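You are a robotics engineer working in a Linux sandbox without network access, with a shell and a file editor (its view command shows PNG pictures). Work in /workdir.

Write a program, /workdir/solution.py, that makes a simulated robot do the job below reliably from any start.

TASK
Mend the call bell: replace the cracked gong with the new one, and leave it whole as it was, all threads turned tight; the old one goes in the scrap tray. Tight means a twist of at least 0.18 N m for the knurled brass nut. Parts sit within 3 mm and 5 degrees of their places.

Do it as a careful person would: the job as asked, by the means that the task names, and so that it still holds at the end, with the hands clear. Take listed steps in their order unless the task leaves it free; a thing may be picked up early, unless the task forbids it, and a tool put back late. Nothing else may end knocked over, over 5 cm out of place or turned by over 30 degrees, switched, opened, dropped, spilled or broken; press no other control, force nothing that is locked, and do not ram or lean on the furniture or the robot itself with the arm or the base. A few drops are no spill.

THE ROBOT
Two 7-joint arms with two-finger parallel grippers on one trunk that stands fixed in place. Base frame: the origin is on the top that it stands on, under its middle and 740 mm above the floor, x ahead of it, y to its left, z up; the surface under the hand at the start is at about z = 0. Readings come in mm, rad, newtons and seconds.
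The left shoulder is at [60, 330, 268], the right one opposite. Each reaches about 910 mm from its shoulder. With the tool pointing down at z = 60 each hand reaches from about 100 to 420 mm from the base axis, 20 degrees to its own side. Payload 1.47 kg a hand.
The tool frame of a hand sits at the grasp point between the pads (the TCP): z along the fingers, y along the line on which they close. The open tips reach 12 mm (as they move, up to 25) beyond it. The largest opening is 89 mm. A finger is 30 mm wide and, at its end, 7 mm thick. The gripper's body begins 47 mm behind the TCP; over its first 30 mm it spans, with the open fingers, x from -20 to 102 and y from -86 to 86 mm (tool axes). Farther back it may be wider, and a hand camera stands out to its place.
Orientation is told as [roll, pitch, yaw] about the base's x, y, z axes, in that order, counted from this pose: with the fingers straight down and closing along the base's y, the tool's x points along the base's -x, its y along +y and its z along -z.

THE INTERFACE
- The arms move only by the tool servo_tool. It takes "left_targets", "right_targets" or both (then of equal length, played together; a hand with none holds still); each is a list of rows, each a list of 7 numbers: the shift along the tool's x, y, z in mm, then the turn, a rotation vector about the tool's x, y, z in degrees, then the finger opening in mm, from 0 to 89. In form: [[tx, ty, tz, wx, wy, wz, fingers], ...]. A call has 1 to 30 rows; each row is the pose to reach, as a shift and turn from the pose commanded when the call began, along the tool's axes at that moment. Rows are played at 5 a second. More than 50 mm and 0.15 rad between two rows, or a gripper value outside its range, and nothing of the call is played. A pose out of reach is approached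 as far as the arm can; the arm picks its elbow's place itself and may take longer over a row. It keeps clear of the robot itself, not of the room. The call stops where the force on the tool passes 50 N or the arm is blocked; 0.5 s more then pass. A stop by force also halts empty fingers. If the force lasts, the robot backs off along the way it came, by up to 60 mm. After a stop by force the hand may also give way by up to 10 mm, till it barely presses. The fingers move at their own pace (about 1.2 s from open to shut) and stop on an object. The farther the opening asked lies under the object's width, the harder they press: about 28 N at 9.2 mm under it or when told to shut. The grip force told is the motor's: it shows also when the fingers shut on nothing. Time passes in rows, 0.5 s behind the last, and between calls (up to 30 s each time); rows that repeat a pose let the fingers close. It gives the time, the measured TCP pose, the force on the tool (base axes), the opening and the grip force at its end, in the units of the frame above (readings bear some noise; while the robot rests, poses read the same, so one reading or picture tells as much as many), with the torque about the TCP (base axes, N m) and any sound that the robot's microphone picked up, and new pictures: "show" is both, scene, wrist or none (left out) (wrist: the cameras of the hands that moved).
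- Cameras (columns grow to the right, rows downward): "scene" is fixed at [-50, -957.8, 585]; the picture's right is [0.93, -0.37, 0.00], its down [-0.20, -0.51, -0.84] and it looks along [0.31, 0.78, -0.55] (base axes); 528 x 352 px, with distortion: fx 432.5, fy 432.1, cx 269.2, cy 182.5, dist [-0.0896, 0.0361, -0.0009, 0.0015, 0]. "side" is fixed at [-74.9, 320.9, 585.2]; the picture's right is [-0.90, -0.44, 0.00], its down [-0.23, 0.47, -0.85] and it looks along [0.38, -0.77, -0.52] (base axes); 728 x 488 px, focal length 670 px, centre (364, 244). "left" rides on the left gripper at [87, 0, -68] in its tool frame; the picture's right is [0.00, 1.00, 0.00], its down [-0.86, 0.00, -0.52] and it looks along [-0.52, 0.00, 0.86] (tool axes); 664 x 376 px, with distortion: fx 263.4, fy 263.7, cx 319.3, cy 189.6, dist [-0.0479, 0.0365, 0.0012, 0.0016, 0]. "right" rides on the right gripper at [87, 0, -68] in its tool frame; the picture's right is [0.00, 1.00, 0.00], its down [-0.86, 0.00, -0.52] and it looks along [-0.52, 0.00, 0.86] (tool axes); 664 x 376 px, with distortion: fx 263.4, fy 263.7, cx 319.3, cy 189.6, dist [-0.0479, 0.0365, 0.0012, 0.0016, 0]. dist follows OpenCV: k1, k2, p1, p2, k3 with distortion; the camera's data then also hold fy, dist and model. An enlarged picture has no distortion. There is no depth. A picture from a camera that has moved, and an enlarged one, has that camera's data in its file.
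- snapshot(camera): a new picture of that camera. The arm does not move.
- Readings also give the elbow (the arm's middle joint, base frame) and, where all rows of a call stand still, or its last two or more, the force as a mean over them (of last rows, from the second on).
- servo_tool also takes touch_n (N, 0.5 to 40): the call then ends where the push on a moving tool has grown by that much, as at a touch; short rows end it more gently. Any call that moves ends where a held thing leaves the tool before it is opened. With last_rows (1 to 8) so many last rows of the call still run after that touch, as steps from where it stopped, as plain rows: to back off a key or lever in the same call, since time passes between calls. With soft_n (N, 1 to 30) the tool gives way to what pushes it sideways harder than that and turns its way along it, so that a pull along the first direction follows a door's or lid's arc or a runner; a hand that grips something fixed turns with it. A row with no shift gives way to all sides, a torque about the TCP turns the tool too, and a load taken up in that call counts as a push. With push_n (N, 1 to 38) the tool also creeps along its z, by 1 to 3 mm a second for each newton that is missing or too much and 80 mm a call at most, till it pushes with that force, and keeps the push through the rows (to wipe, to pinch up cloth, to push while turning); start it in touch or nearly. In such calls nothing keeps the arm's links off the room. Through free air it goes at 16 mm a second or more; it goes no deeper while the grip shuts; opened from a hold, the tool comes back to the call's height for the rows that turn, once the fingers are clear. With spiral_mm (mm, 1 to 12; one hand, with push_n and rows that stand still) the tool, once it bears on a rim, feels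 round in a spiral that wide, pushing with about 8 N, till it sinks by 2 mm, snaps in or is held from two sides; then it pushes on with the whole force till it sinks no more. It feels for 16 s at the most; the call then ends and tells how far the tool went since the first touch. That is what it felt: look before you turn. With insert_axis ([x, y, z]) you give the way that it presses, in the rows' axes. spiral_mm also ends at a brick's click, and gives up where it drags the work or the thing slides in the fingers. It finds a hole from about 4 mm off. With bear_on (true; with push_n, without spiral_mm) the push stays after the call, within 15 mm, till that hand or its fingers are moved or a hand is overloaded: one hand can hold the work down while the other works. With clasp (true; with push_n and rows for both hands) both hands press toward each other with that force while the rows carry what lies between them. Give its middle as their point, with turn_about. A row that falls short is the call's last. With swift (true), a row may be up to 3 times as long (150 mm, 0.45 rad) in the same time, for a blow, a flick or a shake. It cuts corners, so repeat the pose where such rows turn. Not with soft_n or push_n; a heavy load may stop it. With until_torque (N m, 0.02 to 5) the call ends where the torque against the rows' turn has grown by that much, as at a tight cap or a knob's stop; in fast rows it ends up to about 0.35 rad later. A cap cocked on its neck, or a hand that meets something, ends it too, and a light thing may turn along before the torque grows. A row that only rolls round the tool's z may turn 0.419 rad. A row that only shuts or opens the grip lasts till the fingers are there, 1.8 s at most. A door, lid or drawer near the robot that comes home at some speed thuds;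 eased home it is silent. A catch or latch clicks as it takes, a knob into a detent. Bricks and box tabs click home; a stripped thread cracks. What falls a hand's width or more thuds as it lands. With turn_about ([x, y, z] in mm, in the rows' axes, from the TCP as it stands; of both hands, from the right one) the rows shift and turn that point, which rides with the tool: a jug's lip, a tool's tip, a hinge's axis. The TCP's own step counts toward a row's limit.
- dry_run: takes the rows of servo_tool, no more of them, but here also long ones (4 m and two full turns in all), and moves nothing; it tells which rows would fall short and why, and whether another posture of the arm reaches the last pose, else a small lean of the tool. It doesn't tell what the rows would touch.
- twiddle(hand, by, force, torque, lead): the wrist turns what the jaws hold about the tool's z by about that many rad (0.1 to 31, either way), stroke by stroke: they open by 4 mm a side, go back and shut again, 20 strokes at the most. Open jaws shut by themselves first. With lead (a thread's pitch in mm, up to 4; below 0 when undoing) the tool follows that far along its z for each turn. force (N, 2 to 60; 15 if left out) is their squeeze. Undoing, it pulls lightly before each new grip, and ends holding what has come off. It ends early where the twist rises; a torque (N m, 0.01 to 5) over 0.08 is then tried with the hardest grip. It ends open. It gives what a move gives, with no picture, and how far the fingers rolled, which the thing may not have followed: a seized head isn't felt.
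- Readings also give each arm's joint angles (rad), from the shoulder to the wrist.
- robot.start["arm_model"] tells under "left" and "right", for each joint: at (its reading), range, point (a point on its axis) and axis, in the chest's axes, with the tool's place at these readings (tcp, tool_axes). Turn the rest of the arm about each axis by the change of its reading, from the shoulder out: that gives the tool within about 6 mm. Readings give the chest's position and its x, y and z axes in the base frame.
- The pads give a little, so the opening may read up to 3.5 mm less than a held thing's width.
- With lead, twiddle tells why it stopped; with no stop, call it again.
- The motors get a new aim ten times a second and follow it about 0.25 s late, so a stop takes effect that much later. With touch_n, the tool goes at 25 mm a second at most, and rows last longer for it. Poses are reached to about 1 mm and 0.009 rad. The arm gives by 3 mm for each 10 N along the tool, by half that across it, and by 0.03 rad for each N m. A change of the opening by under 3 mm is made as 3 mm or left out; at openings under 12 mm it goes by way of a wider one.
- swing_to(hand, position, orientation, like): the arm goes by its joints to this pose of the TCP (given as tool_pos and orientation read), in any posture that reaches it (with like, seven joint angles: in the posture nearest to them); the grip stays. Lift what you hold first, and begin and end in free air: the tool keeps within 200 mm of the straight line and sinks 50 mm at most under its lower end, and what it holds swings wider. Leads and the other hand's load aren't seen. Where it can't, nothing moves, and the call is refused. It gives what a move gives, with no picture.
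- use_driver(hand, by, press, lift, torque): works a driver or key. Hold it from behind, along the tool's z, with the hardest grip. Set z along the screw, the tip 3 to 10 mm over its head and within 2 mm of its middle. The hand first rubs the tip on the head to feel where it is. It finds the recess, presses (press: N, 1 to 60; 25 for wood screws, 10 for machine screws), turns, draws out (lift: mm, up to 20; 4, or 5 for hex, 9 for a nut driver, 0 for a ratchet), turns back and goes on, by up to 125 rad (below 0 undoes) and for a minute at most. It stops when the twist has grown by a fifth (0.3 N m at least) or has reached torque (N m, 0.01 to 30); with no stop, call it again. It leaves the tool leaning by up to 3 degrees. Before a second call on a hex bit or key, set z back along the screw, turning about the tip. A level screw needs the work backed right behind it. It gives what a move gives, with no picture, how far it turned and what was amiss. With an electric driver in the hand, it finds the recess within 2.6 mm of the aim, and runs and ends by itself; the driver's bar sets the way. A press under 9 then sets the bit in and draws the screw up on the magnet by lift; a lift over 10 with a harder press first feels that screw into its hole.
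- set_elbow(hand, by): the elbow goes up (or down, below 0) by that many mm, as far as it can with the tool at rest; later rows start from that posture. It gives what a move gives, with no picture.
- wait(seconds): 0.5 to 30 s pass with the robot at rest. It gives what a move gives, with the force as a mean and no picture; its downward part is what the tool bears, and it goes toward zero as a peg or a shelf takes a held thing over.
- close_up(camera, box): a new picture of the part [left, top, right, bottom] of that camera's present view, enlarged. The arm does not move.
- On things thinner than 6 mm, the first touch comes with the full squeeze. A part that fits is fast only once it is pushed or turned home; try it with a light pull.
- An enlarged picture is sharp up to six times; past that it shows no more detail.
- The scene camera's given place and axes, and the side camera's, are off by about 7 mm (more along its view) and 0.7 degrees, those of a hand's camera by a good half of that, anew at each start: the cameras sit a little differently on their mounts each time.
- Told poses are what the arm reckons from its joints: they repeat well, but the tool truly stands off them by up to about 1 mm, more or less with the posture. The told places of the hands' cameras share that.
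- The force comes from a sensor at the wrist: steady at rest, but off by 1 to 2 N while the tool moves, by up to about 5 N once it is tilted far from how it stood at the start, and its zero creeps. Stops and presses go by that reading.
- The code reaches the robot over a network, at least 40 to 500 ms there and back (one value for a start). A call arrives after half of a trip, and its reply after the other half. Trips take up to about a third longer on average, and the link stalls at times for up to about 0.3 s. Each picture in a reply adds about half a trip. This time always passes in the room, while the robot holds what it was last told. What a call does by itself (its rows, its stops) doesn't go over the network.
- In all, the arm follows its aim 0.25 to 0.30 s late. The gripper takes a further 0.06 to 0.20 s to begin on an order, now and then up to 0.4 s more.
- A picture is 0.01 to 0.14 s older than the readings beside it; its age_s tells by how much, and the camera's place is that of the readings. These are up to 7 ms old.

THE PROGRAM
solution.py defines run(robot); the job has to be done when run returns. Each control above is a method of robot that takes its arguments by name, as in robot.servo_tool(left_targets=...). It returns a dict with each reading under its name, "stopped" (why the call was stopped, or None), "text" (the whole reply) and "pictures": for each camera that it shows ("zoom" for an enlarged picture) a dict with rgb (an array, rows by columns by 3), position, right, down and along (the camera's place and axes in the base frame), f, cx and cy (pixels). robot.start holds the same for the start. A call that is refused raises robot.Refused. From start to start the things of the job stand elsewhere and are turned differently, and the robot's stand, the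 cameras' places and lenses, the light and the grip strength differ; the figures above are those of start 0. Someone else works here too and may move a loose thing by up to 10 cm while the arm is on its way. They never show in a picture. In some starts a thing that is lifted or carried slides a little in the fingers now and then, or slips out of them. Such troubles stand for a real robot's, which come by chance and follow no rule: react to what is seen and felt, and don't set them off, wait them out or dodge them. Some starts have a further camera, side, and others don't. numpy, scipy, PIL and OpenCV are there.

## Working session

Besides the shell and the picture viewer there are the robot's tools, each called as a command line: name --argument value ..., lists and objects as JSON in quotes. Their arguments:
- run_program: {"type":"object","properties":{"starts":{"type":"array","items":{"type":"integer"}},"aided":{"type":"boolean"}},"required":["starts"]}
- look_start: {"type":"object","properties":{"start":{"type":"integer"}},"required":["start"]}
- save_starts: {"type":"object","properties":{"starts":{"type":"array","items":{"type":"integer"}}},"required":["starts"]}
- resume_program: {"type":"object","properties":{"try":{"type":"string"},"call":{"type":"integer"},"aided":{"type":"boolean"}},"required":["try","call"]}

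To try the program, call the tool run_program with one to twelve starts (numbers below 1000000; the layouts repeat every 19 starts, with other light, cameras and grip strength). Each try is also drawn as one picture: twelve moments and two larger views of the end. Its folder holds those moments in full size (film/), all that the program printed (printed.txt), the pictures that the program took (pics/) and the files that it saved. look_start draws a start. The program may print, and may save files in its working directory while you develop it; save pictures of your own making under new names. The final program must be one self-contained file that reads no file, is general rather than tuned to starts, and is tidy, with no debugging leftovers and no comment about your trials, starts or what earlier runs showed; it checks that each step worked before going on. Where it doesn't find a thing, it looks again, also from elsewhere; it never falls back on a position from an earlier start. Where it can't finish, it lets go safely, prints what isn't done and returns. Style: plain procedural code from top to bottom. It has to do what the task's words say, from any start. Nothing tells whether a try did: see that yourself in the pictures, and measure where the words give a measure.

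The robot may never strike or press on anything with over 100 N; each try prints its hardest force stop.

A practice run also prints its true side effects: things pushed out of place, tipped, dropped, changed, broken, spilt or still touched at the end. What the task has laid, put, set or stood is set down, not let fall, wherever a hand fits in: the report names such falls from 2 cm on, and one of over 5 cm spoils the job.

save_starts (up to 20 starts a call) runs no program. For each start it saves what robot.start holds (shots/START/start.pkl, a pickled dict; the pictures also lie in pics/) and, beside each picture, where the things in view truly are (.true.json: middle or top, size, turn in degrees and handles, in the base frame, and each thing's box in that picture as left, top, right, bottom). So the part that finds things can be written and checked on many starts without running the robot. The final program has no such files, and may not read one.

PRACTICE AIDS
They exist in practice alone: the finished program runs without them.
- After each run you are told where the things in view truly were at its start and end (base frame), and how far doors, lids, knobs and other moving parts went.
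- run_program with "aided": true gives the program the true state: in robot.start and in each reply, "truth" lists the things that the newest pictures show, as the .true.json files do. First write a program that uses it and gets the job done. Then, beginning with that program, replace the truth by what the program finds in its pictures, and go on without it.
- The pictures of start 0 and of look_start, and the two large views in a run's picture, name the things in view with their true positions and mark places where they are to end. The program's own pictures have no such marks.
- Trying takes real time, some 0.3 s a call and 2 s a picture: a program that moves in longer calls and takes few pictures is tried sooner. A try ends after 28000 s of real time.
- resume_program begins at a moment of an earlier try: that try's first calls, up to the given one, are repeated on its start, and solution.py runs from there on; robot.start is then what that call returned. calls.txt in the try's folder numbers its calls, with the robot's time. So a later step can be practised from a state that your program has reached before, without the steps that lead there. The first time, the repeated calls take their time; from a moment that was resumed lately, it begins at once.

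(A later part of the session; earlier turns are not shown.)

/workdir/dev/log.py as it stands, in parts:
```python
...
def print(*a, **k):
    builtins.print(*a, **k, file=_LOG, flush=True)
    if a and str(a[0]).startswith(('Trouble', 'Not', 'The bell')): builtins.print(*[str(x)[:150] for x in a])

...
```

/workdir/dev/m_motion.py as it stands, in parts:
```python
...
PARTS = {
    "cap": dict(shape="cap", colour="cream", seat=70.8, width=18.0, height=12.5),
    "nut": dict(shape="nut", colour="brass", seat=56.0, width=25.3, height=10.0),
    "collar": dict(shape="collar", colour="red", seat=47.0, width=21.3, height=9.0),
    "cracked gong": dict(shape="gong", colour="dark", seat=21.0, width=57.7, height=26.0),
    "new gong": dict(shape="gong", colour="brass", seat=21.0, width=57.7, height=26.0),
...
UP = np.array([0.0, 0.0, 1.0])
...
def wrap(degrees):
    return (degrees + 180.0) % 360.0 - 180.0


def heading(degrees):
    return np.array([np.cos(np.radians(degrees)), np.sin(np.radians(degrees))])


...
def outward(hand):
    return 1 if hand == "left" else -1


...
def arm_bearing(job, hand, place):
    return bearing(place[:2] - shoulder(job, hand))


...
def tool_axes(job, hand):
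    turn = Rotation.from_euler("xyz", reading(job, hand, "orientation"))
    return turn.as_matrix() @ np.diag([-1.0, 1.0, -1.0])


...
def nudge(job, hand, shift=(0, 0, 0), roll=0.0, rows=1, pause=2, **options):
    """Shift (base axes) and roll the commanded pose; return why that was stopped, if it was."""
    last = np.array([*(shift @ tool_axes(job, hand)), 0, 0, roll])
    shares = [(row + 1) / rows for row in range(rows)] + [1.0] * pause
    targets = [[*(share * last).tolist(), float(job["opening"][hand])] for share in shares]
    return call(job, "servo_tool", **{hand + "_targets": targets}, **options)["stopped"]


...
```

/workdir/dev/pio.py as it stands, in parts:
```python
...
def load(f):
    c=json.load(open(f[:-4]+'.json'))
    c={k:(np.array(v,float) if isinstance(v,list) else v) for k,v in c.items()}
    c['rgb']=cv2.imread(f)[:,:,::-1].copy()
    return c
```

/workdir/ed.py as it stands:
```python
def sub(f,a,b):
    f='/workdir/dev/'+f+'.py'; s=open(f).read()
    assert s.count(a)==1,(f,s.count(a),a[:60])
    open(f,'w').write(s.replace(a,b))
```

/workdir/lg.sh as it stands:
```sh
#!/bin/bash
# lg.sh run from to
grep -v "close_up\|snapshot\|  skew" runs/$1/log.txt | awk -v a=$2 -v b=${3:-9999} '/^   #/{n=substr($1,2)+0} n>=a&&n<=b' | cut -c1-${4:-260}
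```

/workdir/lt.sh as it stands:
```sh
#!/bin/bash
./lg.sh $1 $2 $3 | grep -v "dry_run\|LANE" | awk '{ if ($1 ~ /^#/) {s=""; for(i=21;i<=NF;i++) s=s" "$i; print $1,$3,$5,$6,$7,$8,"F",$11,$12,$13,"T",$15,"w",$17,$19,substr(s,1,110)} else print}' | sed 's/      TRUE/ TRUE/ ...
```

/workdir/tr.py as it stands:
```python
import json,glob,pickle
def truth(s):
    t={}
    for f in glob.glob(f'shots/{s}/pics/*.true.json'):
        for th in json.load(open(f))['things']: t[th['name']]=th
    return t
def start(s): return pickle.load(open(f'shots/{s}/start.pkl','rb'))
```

```bash
cd /workdir && cat dev/m_vision.py; cat dev/log.py; cat build.sh mkdrop.sh
```

```text
# ---------------------------------------------------------------- reading pictures

def remounted(view, mount):
    """The view with its camera shifted and turned by a correction of its mount."""
    return {**view, "place": view["place"] + view["axes"] @ mount[:3],
            "axes": view["axes"] @ Rotation.from_rotvec(mount[3:], degrees=True).as_matrix()}


def view_of(picture, mount):
    """A picture without distortion, in logarithmic tones, with its camera."""
    image = picture["rgb"]
    focal, middle = picture["f"], np.array([picture["cx"], picture["cy"]])
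    if picture.get("dist") is not None:
        lens = np.array([[focal, 0, middle[0]], [0, picture["fy"], middle[1]], [0, 0, 1]])
        plain = lens.copy()
        plain[1, 1] = focal
        maps = cv2.initUndistortRectifyMap(lens, np.array(picture["dist"], float), None, plain,
                                           image.shape[1::-1], cv2.CV_32FC1)
        image = cv2.remap(image, *maps, cv2.INTER_LINEAR, borderMode=cv2.BORDER_REPLICATE)
    axes = np.column_stack([picture["right"], picture["down"], picture["along"]])
    view = {"tone": np.log(cv2.GaussianBlur(image.astype(np.float32), (0, 0), 1.0) + 12),
            "focal": focal, "middle": middle, "place": np.array(picture["position"]), "axes": axes}
    return remounted(view, mount)


def project(view, points):
    local = (points - view["place"]) @ view["axes"]
    return view["middle"] + view["focal"] * local[..., :2] / np.maximum(local[..., 2:], 1.0)


def scale_at(view, point):
    """Pixels to the mm."""
    return view["focal"] / max((point[:3] - view["place"]) @ view["axes"][:, 2], 1.0)


def ray_through(view, pixel):
    ray = view["axes"] @ np.append((pixel - view["middle"]) / view["focal"], 1.0)
    return ray / np.linalg.norm(ray)


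def shifted(view, point, pixels, normal):
    """Where a point gets to within a plane when its image shifts by so many pixels."""
    ray = ray_through(view, project(view, point) + pixels)
    return view["place"] + ray * ((point - view["place"]) @ normal) / (ray @ normal)


def sample(image, pixels, outside=0.0):
    return cv2.remap(image.astype(np.float32, copy=False), pixels.astype(np.float32), None,
                     cv2.INTER_LINEAR, borderValue=(outside,) * 3)


def outline(view, shape, pose):
    """Evenly spaced points of a part that form its outline, and the outline's normals there."""
    points, angles = solid(shape, pose, 3.0), np.arange(0, 361, 4)
    hull = points[np.argmax(project(view, points) @ heading(angles), axis=0)]
    along = np.cumsum([0, *np.linalg.norm(np.diff(project(view, hull), axis=0), axis=1)])
    even = np.linspace(0, along[-1], 72, endpoint=False)
    *points, angles = (np.interp(even, along, values) for values in (*hull.T, angles))
    return np.column_stack(points), heading(angles).T


def contrast(view, pixels, normals):
    half = 0.75 * normals[:, None]
    change = sample(view["tone"], pixels + half, np.nan) - sample(view["tone"], pixels - half, np.nan)
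    return np.nan_to_num(np.linalg.norm(change, axis=2))


def edge_votes(view, shape, pose, reach):
    """Shifts of an outline by up to reach mm, and how well it lies on edges (0 to 1) at each."""
    span = reach * scale_at(view, pose)
    steps = np.linspace(-span, span, min(2 * int(span / 1.5) + 3, 81))
    shifts = np.stack(np.meshgrid(steps, steps), axis=2).reshape(-1, 2)
    points, normals = outline(view, shape, pose)
    strength = contrast(view, project(view, points)[:, None] + shifts, normals)
    return shifts, np.sqrt(np.minimum(4 * strength, 1)).mean(axis=0)


def trace(view, shape, pose, reach, normal=UP, slack=0.03):
    """Fit a part's outline to the picture, moving its foot within a plane.

    share is how much of the outline was found, swell how much wider it is than it should be.
    """
    pose, scale = np.array(pose, float), scale_at(view, pose)
    shifts, votes = edge_votes(view, shape, pose, reach)
    pose[:3] = shifted(view, pose[:3], shifts[np.argmax(votes)], normal)
    swell = 0.0
    for window in (0.8 + slack * SHAPES[shape][0][0], 0.8, 0.6):
        offsets = swell + np.linspace(-1, 1, 41) * max(window * scale, 2.5)
        points, normals = outline(view, shape, pose)
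        pixels, points = project(view, points), points - pose[:3]
        terms = np.column_stack([normals, np.ones(len(normals))])
        strength = contrast(view, pixels[:, None] + offsets[:, None] * normals[:, None], normals)
        peak = strength.max(axis=1)
        crest = np.maximum(strength - 0.7 * peak[:, None], 0) + 1e-9
        gaps = crest @ offsets / crest.sum(axis=1)
        seen = (peak > 0.05) & (peak > 1.2 * strength[:, [0, -1]].max(axis=1))
        if seen.sum() < 12:
            return {"pose": pose, "share": 0.0, "swell": 0.0}
        fit = least_squares(lambda x: np.append((terms @ x - gaps)[seen], x[2]), np.zeros(3),
                            loss="soft_l1", f_scale=max(0.1 * scale, 0.3))
        pose[:3], swell = shifted(view, pose[:3], fit.x[:2], normal), fit.x[2]
    seen &= np.abs(terms @ fit.x - gaps) < max(0.5 * scale, 1.0)
    return {"pose": pose, "share": seen.mean(), "swell": swell / scale, "points": points[seen],
            "normals": normals[seen], "edges": (pixels + gaps[:, None] * normals)[seen]}


def colours(view):
    """Masks of the bare table and of the parts' colours, judged against the table's grey."""
    tone = view["tone"]
    smooth = cv2.GaussianBlur(tone, (0, 0), 1.2)
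    slope = np.sqrt(sum(np.sum(part ** 2, axis=2) for part in np.gradient(smooth, axis=(0, 1))))
    regions, _ = ndimage.label(ndimage.binary_erosion(slope < 0.04))
    lit = tone[..., 1] > np.percentile(tone[..., 1], 35)
    warmth = tone[..., 0] - tone[..., 2]
    tint = tone - np.median(tone[lit & (warmth <= np.percentile(warmth[lit], 70))], axis=0)
    red, green, blue = np.moveaxis(tint, 2, 0)
    table = np.zeros(red.shape, bool)
    for label in np.flatnonzero(np.bincount(regions.ravel())[1:] > 0.005 * red.size) + 1:
        region = regions == label
        if abs(np.median((red - blue)[region])) < 0.08 and np.median(green[region]) > -0.5:
            table |= region
    table = ndimage.binary_dilation(table, iterations=3)
    around = cv2.morphologyEx(green, cv2.MORPH_CLOSE, np.ones((151, 151), np.uint8))
    crimson = (red - green > 0.35) & (red - green > 2 * (green - blue))
    brass = (green - blue > 0.35) & (red - green > 0.05) & (red - green < 0.7 * (green - blue))
    glare = (tone[..., 0] > np.log(255)) & ~table & ~crimson
    return {"table": table, "red": crimson, "brass": brass | glare,
            "dark": (green < around - 0.3) & ~crimson & ~brass & ~table,
            "cream": (red - blue > 0.08) & (green - blue < 0.35) & (green > -0.4) & ~crimson & ~table}


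def ground(centre, span, cell, height):
    """A square grid of points on a level."""
    steps = np.arange(-span, span + cell / 2, cell)
    x, y = np.meshgrid(centre[0] + steps, centre[1] + steps)
    return np.stack([x, y, np.full(x.shape, height)], axis=2)


def spot(views, shape, colour, centre, span, heights=(7.0,), crowded=0.0):
    """Patches of a part's colour and size, as (score, point), the best first.

    crowded is what is left of the score when no bare table lies round the patch.
    """
    radius = SHAPES[shape][0][0]
    points = np.array([ground(centre, span, radius / 8, height) for height in heights])
    distance = np.linalg.norm(ground([0, 0], 16, 1.0, 0.0), axis=2) / 8
    disc, ring = distance <= 0.9, np.abs(distance - 1.25 - 5 / radius) <= 0.15
    score = np.zeros(points.shape[:3])
    for view in views:
        masks = colours(view)
        for level, pixels in zip(score, project(view, points)):
            inside, beyond, bare = (
                cv2.filter2D(sample(masks[mask], pixels), -1, kernel / kernel.sum()).clip(0, 1)
                for mask, kernel in ((colour, disc), (colour, ring), ("table", ring)))
            level += np.maximum(inside - beyond, 0) * np.maximum(np.sqrt(bare), crowded)
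    peaks = (score == ndimage.maximum_filter(score, 17)) & (score > 0.2)
    return sorted(zip(score[peaks], points[peaks]), key=lambda peak: -peak[0])


def spot_bell(views, centre, span):
    """The dark disc with brass over its middle on which the views agree best, or None."""
    found = []
    for source, view in enumerate(views):
        masks = colours(view)
        to_brass = ndimage.distance_transform_edt(~(masks["brass"] | masks["red"]))
        for score, point in spot([view], "base", "dark", centre, span)[:6]:
            nut = np.append(point[:2], 58.0)
            gap = sample(to_brass, project(view, nut)[None, None], 1e3)[0, 0] / scale_at(view, nut)
            found.append((score * (1.0 if gap < 15 else 0.3), point[:2], source))
    votes = [0.01 * own + sum(max([score ** 2 for score, other, source in found
                                   if source == index and apart(other, place) < 45], default=0)
                              for index in range(len(views)))
             for own, place, _ in found]
    return found[np.argmax(votes)][1] if max(votes, default=0) > 0.15 else None


def spot_tray(view, centre, span):
    """The corners of the red tray's rim, or None."""
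    points, mask = ground(centre, span, 1.5, 0.0), colours(view)["red"]
    red = np.all([sample(mask, project(view, points + z * UP)) > 0.5 for z in (0, TRAY_RIM)], axis=0)
    blobs, count = ndimage.label(ndimage.binary_opening(red, iterations=2))
    for label in range(1, count + 1):
        box = cv2.minAreaRect(points[blobs == label][:, :2].astype(np.float32))
        filled = np.sum(blobs == label) * 1.5 ** 2 / max(box[1][0] * box[1][1], 1.0)
        if min(box[1]) > 100 and max(box[1]) < 155 and filled > 0.6:
            return cv2.boxPoints(box).astype(float)
    return None


def calibrate(views, bell):
    """The error of the hand camera's mount and the bell's place, from views all round it."""
    spread = np.array([3, 3, 4, 0.3, 0.3, 0.3])
    centres = [project(view, trace(view, "base", upright(bell, 0), 18, slack=0.06)["pose"][:3])
               for view in views]

    def centre_misfit(x):
        foot = np.append(x[6:], 0)
        return np.concatenate([x[:6] / spread] + [
            2 * (project(remounted(view, x[:6]), foot) - centre) / scale_at(view, foot)
            for view, centre in zip(views, centres)])

    def edge_misfit(x, traces):
        misfits = [x[:6] / spread]
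        for view, height, seen in traces:
            foot = np.append(x[6:], height)
            gaps = project(remounted(view, x[:6]), foot + seen["points"]) - seen["edges"]
            misfits.append(1.25 * np.sum(gaps * seen["normals"], axis=1) / scale_at(view, foot))
        return np.concatenate(misfits)

    fit = least_squares(centre_misfit, np.append(np.zeros(6), bell))
    for _ in range(3):
        mount, bell = fit.x[:6], fit.x[6:]
        traces = [(view, height, trace(remounted(view, mount), shape, upright(bell, height), 1.5))
                  for view in views for shape, height in (("base", 0.0), ("cap", 71.0))]
        traces = [entry for entry in traces if entry[2]["share"] > 0.4]
        need(len(traces) >= len(views), "the bell's outline is unclear")
        fit = least_squares(edge_misfit, fit.x, args=(traces,))
    print("CALIB", round(np.std(fit.fun[6:]) / 1.25, 2), np.round([e[2]["share"] for e in traces], 2))  # DEV
    need(np.std(fit.fun[6:]) < 0.9, "the views of the bell disagree")
    return fit.x[:6], fit.x[6:]


def match_lie(views, name, middle, lie, reach):
    """How well the views show a part with that (azimuth, tilt), and where its middle is then."""
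    part = PARTS[name]
    score, across, origins = 0.0, [], []
    for view in views:
        axis = -attitude(*lie)[:, 2]
        facing = axis @ (view["place"] - middle) / np.linalg.norm(view["place"] - middle)
        pose = np.array([*(middle - axis * part["height"] / 2), *lie])
        if name in REVERSIBLE and facing < 0:
            pose = np.array([*on_axis(pose, part["height"]), lie[0], lie[1] + 180])
        shifts, votes = edge_votes(view, part["shape"], pose, reach)
        if facing < -0.3 or (facing > 0.3 and name != "cap"):
            votes = votes + 0.4 * (edge_votes(view, part["shape"] + " bore", pose, reach)[1] - 0.6)
        ray = ray_through(view, project(view, middle) + shifts[np.argmax(votes)])
        score += votes.max() / len(views)
        across.append(np.eye(3) - np.outer(ray, ray))
        origins.append(across[-1] @ view["place"])
    return score, np.linalg.lstsq(np.vstack(across), np.concatenate(origins), rcond=None)[0], lie


def fit_lie(views, name, middle):
    """The pose of a part that may lie any way up near that point, or None if it is not there."""
    part = PARTS[name]
    ways = (1,) if name in REVERSIBLE else (1, -1)
    lies = [(azimuth, tilt) for tilt in range(0, 90 * len(ways) + 1, 15)
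            for azimuth in np.linspace(0, 360, int(24 * heading(tilt)[1]) + 1, endpoint=False)]
    for reach, change in ((0.42 * part["width"], 7.0), (0.14 * part["width"], 3.5), (2, 2.0), (2, 0.0)):
        score, middle, lie = max((match_lie(views, name, middle, lie, reach) for lie in lies),
                                 key=lambda match: match[0])
        downs = [attitude(*lie) @ [np.radians(change) * a, np.radians(change) * b, way]
                 for a in (-1, 0, 1) for b in (-1, 0, 1) for way in ways]
        lies = [(bearing(down), bearing([-down[2], np.hypot(*down[:2])])) for down in downs]
    pose = np.array([*(middle + attitude(*lie)[:, 2] * part["height"] / 2), *lie])
    traces = [trace(view, part["shape"], pose, 2) for view in views]
    print("LIE", name, round(score, 2), pose.round(1), np.round([(t["share"], t["swell"]) for t in traces], 2).tolist())  # DEV
    clear = sum(seen["share"] > 0.6 and abs(seen["swell"]) < 0.3 + part["width"] / 60 for seen in traces)
    if clear < 2 or score < (0.9 if name in REVERSIBLE else 0.76):
        return None
    if abs(wrap(4 * pose[4])) < 4 * 7:
        pose[4] = 90 * round(pose[4] / 90)
        pose[:3] += middle - on_axis(pose, part["height"] / 2)
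    return pose


import builtins, pickle, os
_LOG = open('log.txt', 'w')
def print(*a, **k):
    builtins.print(*a, **k, file=_LOG, flush=True)
    if a and str(a[0]).startswith(('Trouble', 'Not', 'The bell')): builtins.print(*[str(x)[:150] for x in a])

class Logged:
    def __init__(self, robot):
        self.r = robot; self.start = robot.start; self.Refused = robot.Refused; self.n = 0; self.truth = {}
        self.note(robot.start)
    def note(self, r):
        T = r.get('truth')
        if T:
            T = T['things'] if isinstance(T, dict) else T
            new = {t['name']: (t['centre'], t['yaw'], t['tilt']) for t in T if t['name'] in ('gong','cracked gong','red collar','knurled brass nut','cream plunger cap','black bell base','scrap tray')}
            ch = {k: v for k, v in new.items() if self.truth.get(k) != v}
            if ch: print('      TRUE', '; '.join(f"{k.replace('knurled brass ','').replace('cream plunger ','').replace('black bell ','')} {[int(x) for x in v[0]]} y{v[1]:.0f} t{v[2]}" for k, v in ch.items()))
            self.truth.update(new)
    def __getattr__(self, name):
        def f(**kw):
            self.n += 1
            r = getattr(self.r, name)(**kw)
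            if name in ('snapshot', 'close_up'):
                print(f'   #{self.n} {name} {kw}')
                self.note(r)
                return r
            if name == 'dry_run':
                print(f'   #{self.n} dry_run', r['text'][:160].replace('\n', ' / '))
                return r
            ex = ' / '.join(l for l in r['text'].split('\n') if not l.startswith(('left_', 'right_', 'chest', 'clock', 'truth', 'right joints', 'left joints')))
            ex = ex.replace("the force on the tool changed by as much as was asked; the commanded pose now lies on the row's line, as far along as the tool got", 'touch')
            hs = [kw['hand']] if 'hand' in kw else [h for h in ('left', 'right') if h + '_targets' in kw] or ['left', 'right']
            for h in hs:
                p = ' '.join('%.1f' % x for x in pose_of({'now': r, 'arms': self.start['arm_model']}, h))
                print(f'   #{self.n} {name[:2]} {h[0]} t{r["clock"]:.0f}', p, 'F', *r[h + '_force'], 'Tz', r[h + '_ft_torque'][2], 'w', r[h + '_gripper_width'], 'g', round(r[h + '_grip_force']), '|', ex.replace('; the commanded pose is now the measured one', '')[:330])
            self.note(r)
            return r
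        return f

def dev_step(job, index, step, arguments):
    if RESUME and index < RESUME[1]: return True
    if RESUME and index == RESUME[1]:
        d = pickle.load(open(f'/workdir/{RESUME[0]}/job{index}.pkl', 'rb'))
        job['robot'].n = d.pop('n'); job['robot'].start = pickle.load(open(f'/workdir/{RESUME[0]}/start.pkl', 'rb'))
        job.update(d)
        call(job, 'wait', seconds=0.5)
    if not os.path.exists('start.pkl'): pickle.dump(job['robot'].start, open('start.pkl', 'wb'))
    pickle.dump({**{k: (v.astype(np.float32) if k == 'clutter' else v) for k, v in job.items() if k not in ('robot', 'now')}, 'n': job['robot'].n}, open(f'job{index}.pkl', 'wb'))
    print('STEP', index, step.__name__, *arguments, 'after call', job['robot'].n)
    if 'experiment' in globals(): return experiment(job, index)
    return False

def dev_trouble(job):
    for c in ('scene', job.get('worker') or 'right'): job['robot'].snapshot(camera=c)
    job['troubles'] = job.get('troubles', 0) + 1
    if job['troubles'] > 7: raise SystemExit

_run = run
def run(robot):
    try: _run(Logged(robot))
    except SystemExit: pass
#!/bin/bash
# build.sh [run step]  -> dev solution ; build.sh final -> clean one
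cd /workdir
SRC="dev/m_motion.py dev/m_vision.py dev/m_job.py"; [ -f dev/sol.py ] && SRC=dev/sol.py
if [ "$1" = final ]; then cat $SRC | grep -v '# DEV' > solution.py; else
cat $SRC dev/log.py > solution.py
[ -n "$3" ] && cat $3 >> solution.py
if [ -n "$1" ]; then echo "RESUME = ('$1', $2)" >> solution.py; else echo "RESUME = None" >> solution.py; fi; fi
python3 -m py_compile solution.py
#!/bin/bash
# mkdrop.sh run step name,name count seed lo hi
cd /workdir; cp dev/xdrop.py dev/xd.py
cat >> dev/xd.py <<F
def experiment(job, index):
    for k, name in enumerate('$3'.split(',')): drop_test(job, name, $4, $5 + k, ${6:-0}, ${7:-110})
    raise SystemExit
F
./build.sh runs/$1 $2 dev/xd.py; grep "STEP $2 " runs/$1/log.txt
```

```bash
cd /workdir && python3 - <<'E'
from ed import sub
sub('m_job', '''    if name == "new gong" and abs(lie[4]) > 45:
        # It would fall back on its dome, so it is rolled over its rim like a wheel.
        run_out = np.radians(lie[4] - 40 * np.sign(lie[4])) * PARTS[name]["width"] / 2
        press = dict(push_n=14, insert_axis=(-UP @ tool_axes(job, hand)).tolist())
        nudge(job, hand, rows=8, **press)
        nudge(job, hand, [*(run_out * heading(lie[3])), 0], rows=25, **press)
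''', '')
sub('m_job', '''    topples = abs(stance[4] - held["tilt"]) > 45
''', '')
sub('m_job', '''                inward = abs(azimuth - arm_bearing(job, hand, place) + 90 * outward(hand)) < 1
                if (topples and not inward) or (job["way back"] and abs(wrap(azimuth - job["lane"])) > 45):
''', '''                if job["way back"] and abs(wrap(azimuth - job["lane"])) > 45:
''')
E
cat dev/xdrop.py; ./mkdrop.sh 035_start85 8 collar,nut,cap 3 11 40 100
```

```text
def drop_test(job, name, count, seed, lo=0, hi=110):
    rng = np.random.default_rng(seed)
    hand = job['worker']
    key = {'new gong':'gong','cracked gong':'cracked gong','collar':'red collar','nut':'knurled brass nut','cap':'cream plunger cap'}[name]
    for i in range(count):
        job['troubles'] = 0; job['tried'] = []
        fetch(job, name)
        d = rng.uniform(lo, hi); a = job['lane'] + rng.uniform(-180, 180)
        place = job['bell'] + d * heading(a)
        berth = PARTS[name]['width'] / 2 + 25
        z = max(PLUNGER_TOP + 38 - max(d - berth, 0), CARRY_Z)
        travel(job, [*place, z, azimuth_over_bell(job), 0])
        job['held'] = None
        job['last seen'][name] = pose_of(job, hand)
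        set_fingers(job, hand, PARTS[name]['width'] + 12)
        call(job, 'wait', seconds=3)
        n0 = job['robot'].n
        let_go(job)
        job['robot'].snapshot(camera=hand)
        T = job['robot'].truth.get(key)
        print('DROP', i, name, round(d), round(z), T)
        ok = False
        for k in range(2):
            if attempt(job, put_aside, name): ok = True; break
            attempt(job, free_hands)
        rel = np.round(np.array(T[0]) - [*job['bell'], 0]).tolist()
        builtins.print('drop', i, name, 'd', round(d), 'z', round(z), 'lay', rel, 'tilt', T[2], '->', 'OK' if ok else 'FAIL', f'calls {n0}-{job["robot"].n}', 'tilt now', job['robot'].truth.get(key)[2])
        if not ok: break

STEP 8 fit_loose collar after call 177
```

resume_program --try "035_start85" --call 177 --aided true

```text
start 85: the program crashed; ended at 1021 s after 294 calls; force stops 0; side effects: cb button is still touched; picture: runs/048_start85/film.png
truly, at the start (base frame, mm): gong middle [191.0, -35.0, 13.0], turned 101.0 degrees; red collar middle [270.0, -230.0, 51.0], turned -90.0 degrees; knurled brass nut middle [270.0, -230.0, 61.0], turned -90.0 degrees; cream plunger cap middle [270.0, -230.0, 77.0], turned -90.0 degrees; cracked gong middle [270.0, -230.0, 34.0], turned -90.0 degrees; scrap top [277.0, -385.0, 4.0], turned -101.0 degrees; call bell leaflet middle [498.0, -293.0, 133.0], turned -88.0 degrees; scrap tray middle [277.0, -385.0, 15.0], turned -101.0 degrees; brown cover frame middle [300.0, 145.0, 5.0], turned -3.0 degrees; black bell base middle [270.0, -230.0, 40.0], turned -90.0 degrees
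truly, at the end (base frame, mm): 
Trouble: the collar is not where it was seen.
Trouble: the collar is not where it was seen.
drop 0 collar d 48 z 105 lay [31.0, -58.0, 5.0] tilt 180 -> FAIL calls 191-277 tilt now 180
drop 0 nut d 55 z 100 lay [21.0, 133.0, 5.0] tilt 180 -> OK calls 290-327 tilt now 180
drop 1 nut d 51 z 103 lay [-123.0, 1.0, 5.0] tilt 0 -> OK calls 340-371 tilt now 0
drop 2 nut d 61 z 94 lay [-60.0, 14.0, 70.0] tilt 1 -> OK calls 384-415 tilt now 180
drop 0 cap d 92 z 66 lay [61.0, -60.0, 7.0] tilt 0 -> OK calls 428-460 tilt now 0
Traceback (most recent call last):
  File "solution.py", line 1479, in run
    try: _run(Logged(robot))
         ~~~~^^^^^^^^^^^^^^^
  File "solution.py", line 1407, in run
    if dev_step(job, index, step[0], step[1:]): continue  # DEV
       ~~~~~~~~^^^^^^^^^^^^^^^^^^^^^^^^^^^^^^^
  File "solution.py", line 1469, in dev_step
    if 'experiment' in globals(): return experiment(job, index)
                                         ~~~~~~~~~~^^^^^^^^^^^^
  File "solution.py", line 1511, in experiment
    for k, name in enumerate('collar,nut,cap'.split(',')): drop_test(job, name, 3, 11 + k, 40, 100)
                                                           ~~~~~~~~~^^^^^^^^^^^^^^^^^^^^^^^^^^^^^^^
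  File "solution.py", line 1492, in drop_test
    travel(job, [*place, z, azimuth_over_bell(job), 0])
    ~~~~~~^^^^^^^^^^^^^^^^^^^^^^^^^^^^^^^^^^^^^^^^^^^^^
  File "solution.py", line 303, in travel
    go(job, hand, way, opening, pause=2)
    ~~^^^^^^^^^^^^^^^^^^^^^^^^^^^^^^^^^^
  File "solution.py", line 209, in go
    need(np.linalg.norm(reading(job, hand, "tool_pos") - poses[-1][:3]) < 6,
    ~~~~^^^^^^^^^^^^^^^^^^^^^^^^^^^^^^^^^^^^^^^^^^^^^^^^^^^^^^^^^^^^^^^^^^^^
  File "solution.py", line 62, in need
    raise RuntimeError(trouble)
RuntimeError: the right hand fell short of its aim
```

```bash
cd /workdir && ./lt.sh 048_start85 186 280 | cut -c1-220 | head -130
```

```text
#187 r 310.9 -142.5 27.6 -74.9 F 0.1 -0.2 0.3 T -0.02 w 21.4 28 
HELD {'name': 'collar', 'middle': array([-0.36418546,  0.        , 23.09809246]), 'square': np.True_, 'tilt': 0.0}
#188 r 310.8 -142.1 35.8 -74.9 F 0.2 -0.4 -0.2 T -0.01 w 21.4 28 
 TRUE collar [311, -142, 13] y-84 t0
#189 r 259.8 -278.9 104.9 -74.9 F 0.5 0.0 0.0 T -0.01 w 21.4 28 
 TRUE collar [260, -279, 82] y-83 t0
#190 r 259.9 -278.9 104.9 -74.9 F 0.5 0.1 -0.1 T -0.01 w 33.5 0 
 TRUE collar [298, -290, 5] y-122 t180
#191 l 235.5 173.4 340.9 -42.1 F 0.6 0.1 0.4 T 0.02 w 72.2 0 
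#191 r 259.9 -278.9 104.9 -74.9 F 0.6 0.1 0.0 T -0.01 w 33.5 0 
#192 r 260.4 -279.2 129.5 -74.9 F 0.6 -0.1 -0.4 T -0.02 w 33.5 0 
DROP 0 collar 48 105 ([298.0, -290.0, 5.0], -122.0, 180)
#194 r 268.2 -277.6 280.3 -95.9 F 0.5 -0.3 -0.1 T 0.0 w 88.9 0 
#196 r 268.6 -275.9 319.3 14.3 F 0.5 -0.1 0.0 T -0.02 w 88.9 0 
#198 r 268.8 -276.9 280.2 124.2 F 0.5 -0.2 0.1 T -0.01 w 88.9 0 
PATCHES [(np.float64(2.37), [297.0, -291.0, 7.0]), (np.float64(2.0), [297.0, -290.0, 17.0]), (np.float64(0.98), [236.0, -320.0, 7.0]), (np.float64(0.92), [340.0, -343.0, 7.0]), (np.float64(0
#200 r 297.4 -291.5 190.3 119.5 F 0.4 -0.1 0.0 T 0.0 w 88.9 0 
#202 r 297.3 -290.1 229.9 9.2 F 0.5 0.0 -0.2 T -0.02 w 88.9 0 
#204 r 297.1 -291.2 190.0 -100.3 F 0.5 0.0 0.0 T -0.01 w 88.9 0 
LIE collar 1.13 [ 2.979e+02 -2.895e+02  2.000e-01  0.000e+00  0.000e+00] [[0.99, 0.14], [0.94, 0.11], [0.94, 0.12]]
CHOSE 40.5 [ 296.2 -287.9   29.5  -45.    -8. ] 2.3
#207 r 296.3 -287.7 130.6 -45.4 F 0.5 -0.1 0.1 T 0.0 w 36.7 0 
SEEN collar [ 297.68 -289.35    0.      0.      0.  ] 0.99 0.11
#209 r 296.5 -287.6 130.7 -44.9 F 0.4 -0.1 0.1 T -0.01 w 36.7 0 
#210 r 295.9 -287.9 63.6 -44.8 F 0.5 0.0 0.2 T 0.0 w 36.7 0 
SEEN collar [ 297.65 -289.49    0.      0.      0.  ] 1.0 0.03
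#212 r 296.9 -288.1 33.9 -44.9 F 0.6 -0.2 0.5 T -0.01 w 36.7 0  stopped in row 8 (right hand): touch
 TRUE base [267, -232, 39] y-87 t0
#213 r 296.7 -287.3 69.2 -44.9 F 0.3 0.0 -0.2 T -0.02 w 36.7 0 
 TRUE base [267, -232, 40] y-87 t0
CHOSE 40.5 [ 292.2 -286.3   29.6  -30.    -8. ] 2.6
#215 r 291.9 -286.8 129.9 -30.1 F 0.4 0.1 -0.2 T -0.01 w 36.7 0 
SEEN collar [ 297.65 -289.37    0.      0.      0.  ] 0.97 0.12
#217 r 293.0 -286.1 130.1 -30.1 F 0.4 -0.2 -0.3 T -0.02 w 36.7 0 
#218 r 291.7 -286.5 64.5 -30.1 F 0.3 -0.2 -0.1 T -0.01 w 36.7 0 
SEEN collar [ 297.7  -289.31    0.      0.      0.  ] 0.97 0.04
#220 r 291.8 -285.2 37.5 -29.8 F -0.3 0.5 1.7 T 0.01 w 36.7 0  stopped in row 7 (right hand): touch
 TRUE base [267, -232, 39] y-87 t0
#221 r 292.2 -285.6 72.5 -29.8 F 0.4 -0.1 -0.2 T -0.02 w 36.7 0 
 TRUE base [267, -232, 40] y-87 t0
CHOSE 43.6 [ 292.7 -280.6   27.9  -60.     0. ] 2.3
#223 r 293.0 -281.3 129.8 -60.1 F 0.5 0.1 -0.1 T -0.01 w 36.7 0 
SEEN collar [ 297.77 -289.49    0.      0.      0.  ] 0.96 0.14
#225 r 292.5 -280.4 129.8 -60.1 F 0.4 -0.1 0.0 T -0.01 w 36.7 0 
#226 r 293.1 -280.6 63.1 -60.1 F 0.4 -0.1 0.0 T -0.02 w 36.7 0 
SEEN collar [ 297.9  -289.38    0.      0.      0.  ] 0.99 0.08
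#228 r 294.0 -281.0 34.8 -59.8 F 1.0 0.1 1.3 T -0.02 w 36.7 1  stopped in row 8 (right hand): touch
#229 r 293.1 -280.8 69.8 -59.8 F 0.6 -0.1 -0.4 T -0.02 w 36.7 0 
CHOSE 43.6 [ 292.9 -280.7   27.9  120.     0. ] 2.4
#231 r 292.4 -280.8 130.2 120.2 F 0.6 0.0 -0.4 T -0.02 w 36.7 0 
#232 r 293.1 -280.3 130.1 119.7 F 0.4 -0.1 -0.1 T -0.03 w 36.7 0 
SEEN collar [ 298.09 -289.69    0.      0.      0.  ] 1.0 0.1
#234 r 292.8 -281.8 129.9 120.1 F 0.6 0.0 -0.1 T -0.02 w 36.7 0 
#235 r 293.8 -280.9 63.0 120.2 F 0.4 -0.1 0.0 T -0.02 w 36.7 0 
SEEN collar [ 298.06 -289.95    0.      0.      0.  ] 1.0 0.03
#237 r 293.7 -280.9 34.9 119.7 F 0.6 0.2 1.0 T -0.01 w 36.7 0  stopped in row 8 (right hand): touch
#238 r 293.2 -280.6 70.3 119.7 F 0.6 -0.1 -0.3 T -0.03 w 36.7 0 
Trouble: the collar is not where it was seen.
#241 r 292.5 -280.7 130.1 119.7 F 0.4 -0.1 -0.3 T -0.02 w 36.7 0 
CHOSE 37.5 [ 296.4 -288.3   29.5  135.     8. ] 2.4
#243 r 296.0 -288.5 129.7 135.2 F 0.4 0.1 -0.2 T -0.01 w 36.7 0 
SEEN collar [ 297.85 -289.46    0.      0.      0.  ] 0.99 0.1
#245 r 296.9 -288.1 129.8 135.1 F 0.4 -0.1 -0.2 T -0.01 w 36.7 0 
#246 r 295.6 -287.5 64.6 135.1 F 0.3 0.2 0.1 T -0.01 w 36.7 0 
SEEN collar [ 298.2  -289.83    0.      0.      0.  ] 0.99 0.07
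#248 r 297.0 -287.6 33.7 135.1 F 0.5 0.0 0.0 T 0.0 w 36.7 0  stopped in row 9 (right hand): touch
 TRUE base [267, -232, 39] y-87 t0
#249 r 297.0 -287.7 68.9 135.1 F 0.5 0.0 -0.3 T -0.01 w 36.7 0 
 TRUE base [267, -232, 40] y-87 t0
CHOSE 44.6 [ 292.7 -286.7   29.6  150.     8. ] 2.4
#251 r 292.8 -287.0 129.6 150.0 F 0.4 -0.1 -0.2 T -0.02 w 36.7 0 
SEEN collar [ 298.02 -289.72    0.      0.      0.  ] 0.99 0.09
#253 r 292.1 -286.1 129.7 150.0 F 0.6 -0.1 -0.3 T -0.01 w 36.7 0 
#254 r 292.8 -286.6 64.8 150.1 F 0.3 0.1 0.2 T -0.01 w 36.7 0 
SEEN collar [ 298.15 -289.74    0.      0.      0.  ] 1.0 0.08
#256 r 293.3 -286.6 37.2 150.1 F 0.4 0.0 0.8 T -0.01 w 36.7 0  stopped in row 8 (right hand): touch
 TRUE base [267, -232, 39] y-87 t0
#257 r 292.9 -286.5 72.6 150.0 F 0.5 0.0 -0.3 T -0.02 w 36.7 0 
 TRUE base [267, -232, 40] y-87 t0
CHOSE 49.4 [ 295.2 -278.6   29.1  105.    -8. ] 2.2
#259 r 295.0 -278.0 129.2 105.1 F 0.7 -0.1 -0.3 T -0.03 w 36.7 0 
SEEN collar [ 297.87 -289.58    0.      0.      0.  ] 1.0 0.05
#261 r 294.9 -279.2 129.1 105.1 F 0.6 0.0 -0.1 T -0.02 w 36.7 0 
#262 r 294.9 -278.1 64.5 105.1 F 0.5 0.1 0.2 T -0.03 w 36.7 0 
SEEN collar [ 297.96 -290.16    0.      0.      0.  ] 1.0 0.02
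#264 r 295.6 -278.1 38.7 105.1 F 0.9 -1.2 2.8 T -0.01 w 36.7 0  stopped in row 8 (right hand): touch
 TRUE base [267, -232, 39] y-87 t0
#265 r 295.2 -278.3 73.9 105.1 F 0.6 0.0 -0.3 T -0.04 w 36.7 0 
 TRUE base [267, -232, 40] y-87 t0
CHOSE 41.4 [ 295.  -279.1   29.1  -75.     8. ] 2.7
#267 r 295.1 -278.4 129.7 -75.3 F 0.6 0.0 -0.3 T -0.03 w 36.7 0 
#268 r 294.9 -278.5 130.6 -74.8 F 0.6 0.0 -0.2 T -0.05 w 36.7 0 
SEEN collar [ 297.49 -289.16    0.      0.      0.  ] 1.0 0.17
#270 r 294.4 -278.9 130.5 -75.3 F 0.6 0.0 -0.2 T -0.04 w 36.7 0 
#271 r 294.3 -278.3 63.5 -74.8 F 0.7 0.0 -0.2 T -0.04 w 36.7 0 
SEEN collar [ 297.95 -289.38    0.      0.      0.  ] 0.99 0.13
#273 r 295.7 -277.8 39.0 -74.8 F 0.9 0.0 0.2 T -0.03 w 36.7 0  stopped in row 7 (right hand): touch
 TRUE base [267, -232, 39] y-87 t0
#274 r 295.7 -278.2 73.8 -74.8 F 0.7 0.0 -0.3 T -0.03 w 36.7 0 
 TRUE base [267, -232, 40] y-87 t0
Trouble: the collar is not where it was seen.
#277 r 295.0 -278.3 129.7 -75.3 F 0.6 0.1 -0.5 T -0.03 w 36.7 0 
CHOSE 0.2 [ 187.7 -147.3   27.8  -75.     0. ] 30.0
#279 r 187.9 -148.1 130.2 -75.0 F 0.7 0.1 -0.2 T -0.01 w 41.0 0 
SEEN nut [ 187.71 -147.48    0.      0.      0.  ] 0.83 -0.1
```

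```bash
cd /workdir && cat dev/v.py | head -30; python3 - <<'E'
import pickle, numpy as np, cv2
d=pickle.load(open('runs/035_start85/job8.pkl','rb'))
c=d['clutter']; print(c.shape, d['bell'], d['tray'], d['loose'])
m=np.hypot(c[:,0]-298,c[:,1]+290)<60
print(c[m].round().tolist()[:80])
img=np.full((1000,1000,3),255,np.uint8)
def P(p): return (int(500-(p[1]+230)),int(500-(p[0]-270)))
for p in c[np.argsort(c[:,2])]:
    cv2.circle(img,P(p),2,(0,int(max(0,200-p[2])),int(min(255,p[2]*3))),-1)
cv2.circle(img,P(d['bell']),48,(0,0,0),1)
cv2.polylines(img,[np.array([P(p) for p in d['tray']])],True,(255,0,0),1)
cv2.circle(img,P((298,-290)),11,(0,0,255),1)
cv2.imwrite('/tmp/cl.png',img)
E
```

```text
import sys; sys.path.insert(0,'.')
from dev.pio import *
from tr import truth,start
exec(open('dev/m_motion.py').read()); exec(open('dev/m_vision.py').read())
np.set_printoptions(precision=2,suppress=True,linewidth=200)
def img(v,g=0.7): return np.ascontiguousarray((255*(np.clip(np.exp(v['tone'])-12,0,255)/255)**g).astype(np.uint8)[:,:,::-1])
def dots(im,U,col):
    for u in U: cv2.circle(im,(int(round(u[0])),int(round(u[1]))),1,col,-1)
def grid(ims,n,out='pics/m.png',W=1600):
    h=max(i.shape[0] for i in ims);w=max(i.shape[1] for i in ims);R=(len(ims)+n-1)//n
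    M=np.zeros((R*h,n*w,3),np.uint8)
    for k,i in enumerate(ims): M[k//n*h:k//n*h+i.shape[0],k%n*w:k%n*w+i.shape[1]]=i
    if M.shape[1]>W: M=cv2.resize(M,None,fx=W/M.shape[1],fy=W/M.shape[1],interpolation=cv2.INTER_AREA)
    cv2.imwrite(out,M)
def snum(d): return int(d.rstrip('/').split('start')[-1])
(70127, 3) [ 266.7536111  -231.65652979] [[ 204.38806152 -438.09527588]
 [ 323.13589478 -461.32855225]
 [ 348.23718262 -333.03314209]
 [ 229.48934937 -309.79986572]] {'cap': array([ 327.45324331, -291.87225782,    0.        ,    0.        ,
          0.        ]), 'nut': array([ 187.72927877, -147.33279963,    0.        ,    0.        ,
          0.        ]), 'collar': array([ 3.10770522e+02, -1.42285029e+02,  2.84217094e-14,  0.00000000e+00,
        0.00000000e+00]), 'cracked gong': array([ 276.41840797, -385.92734162,    4.        ,    0.        ,
          0.        ])}
[]
```

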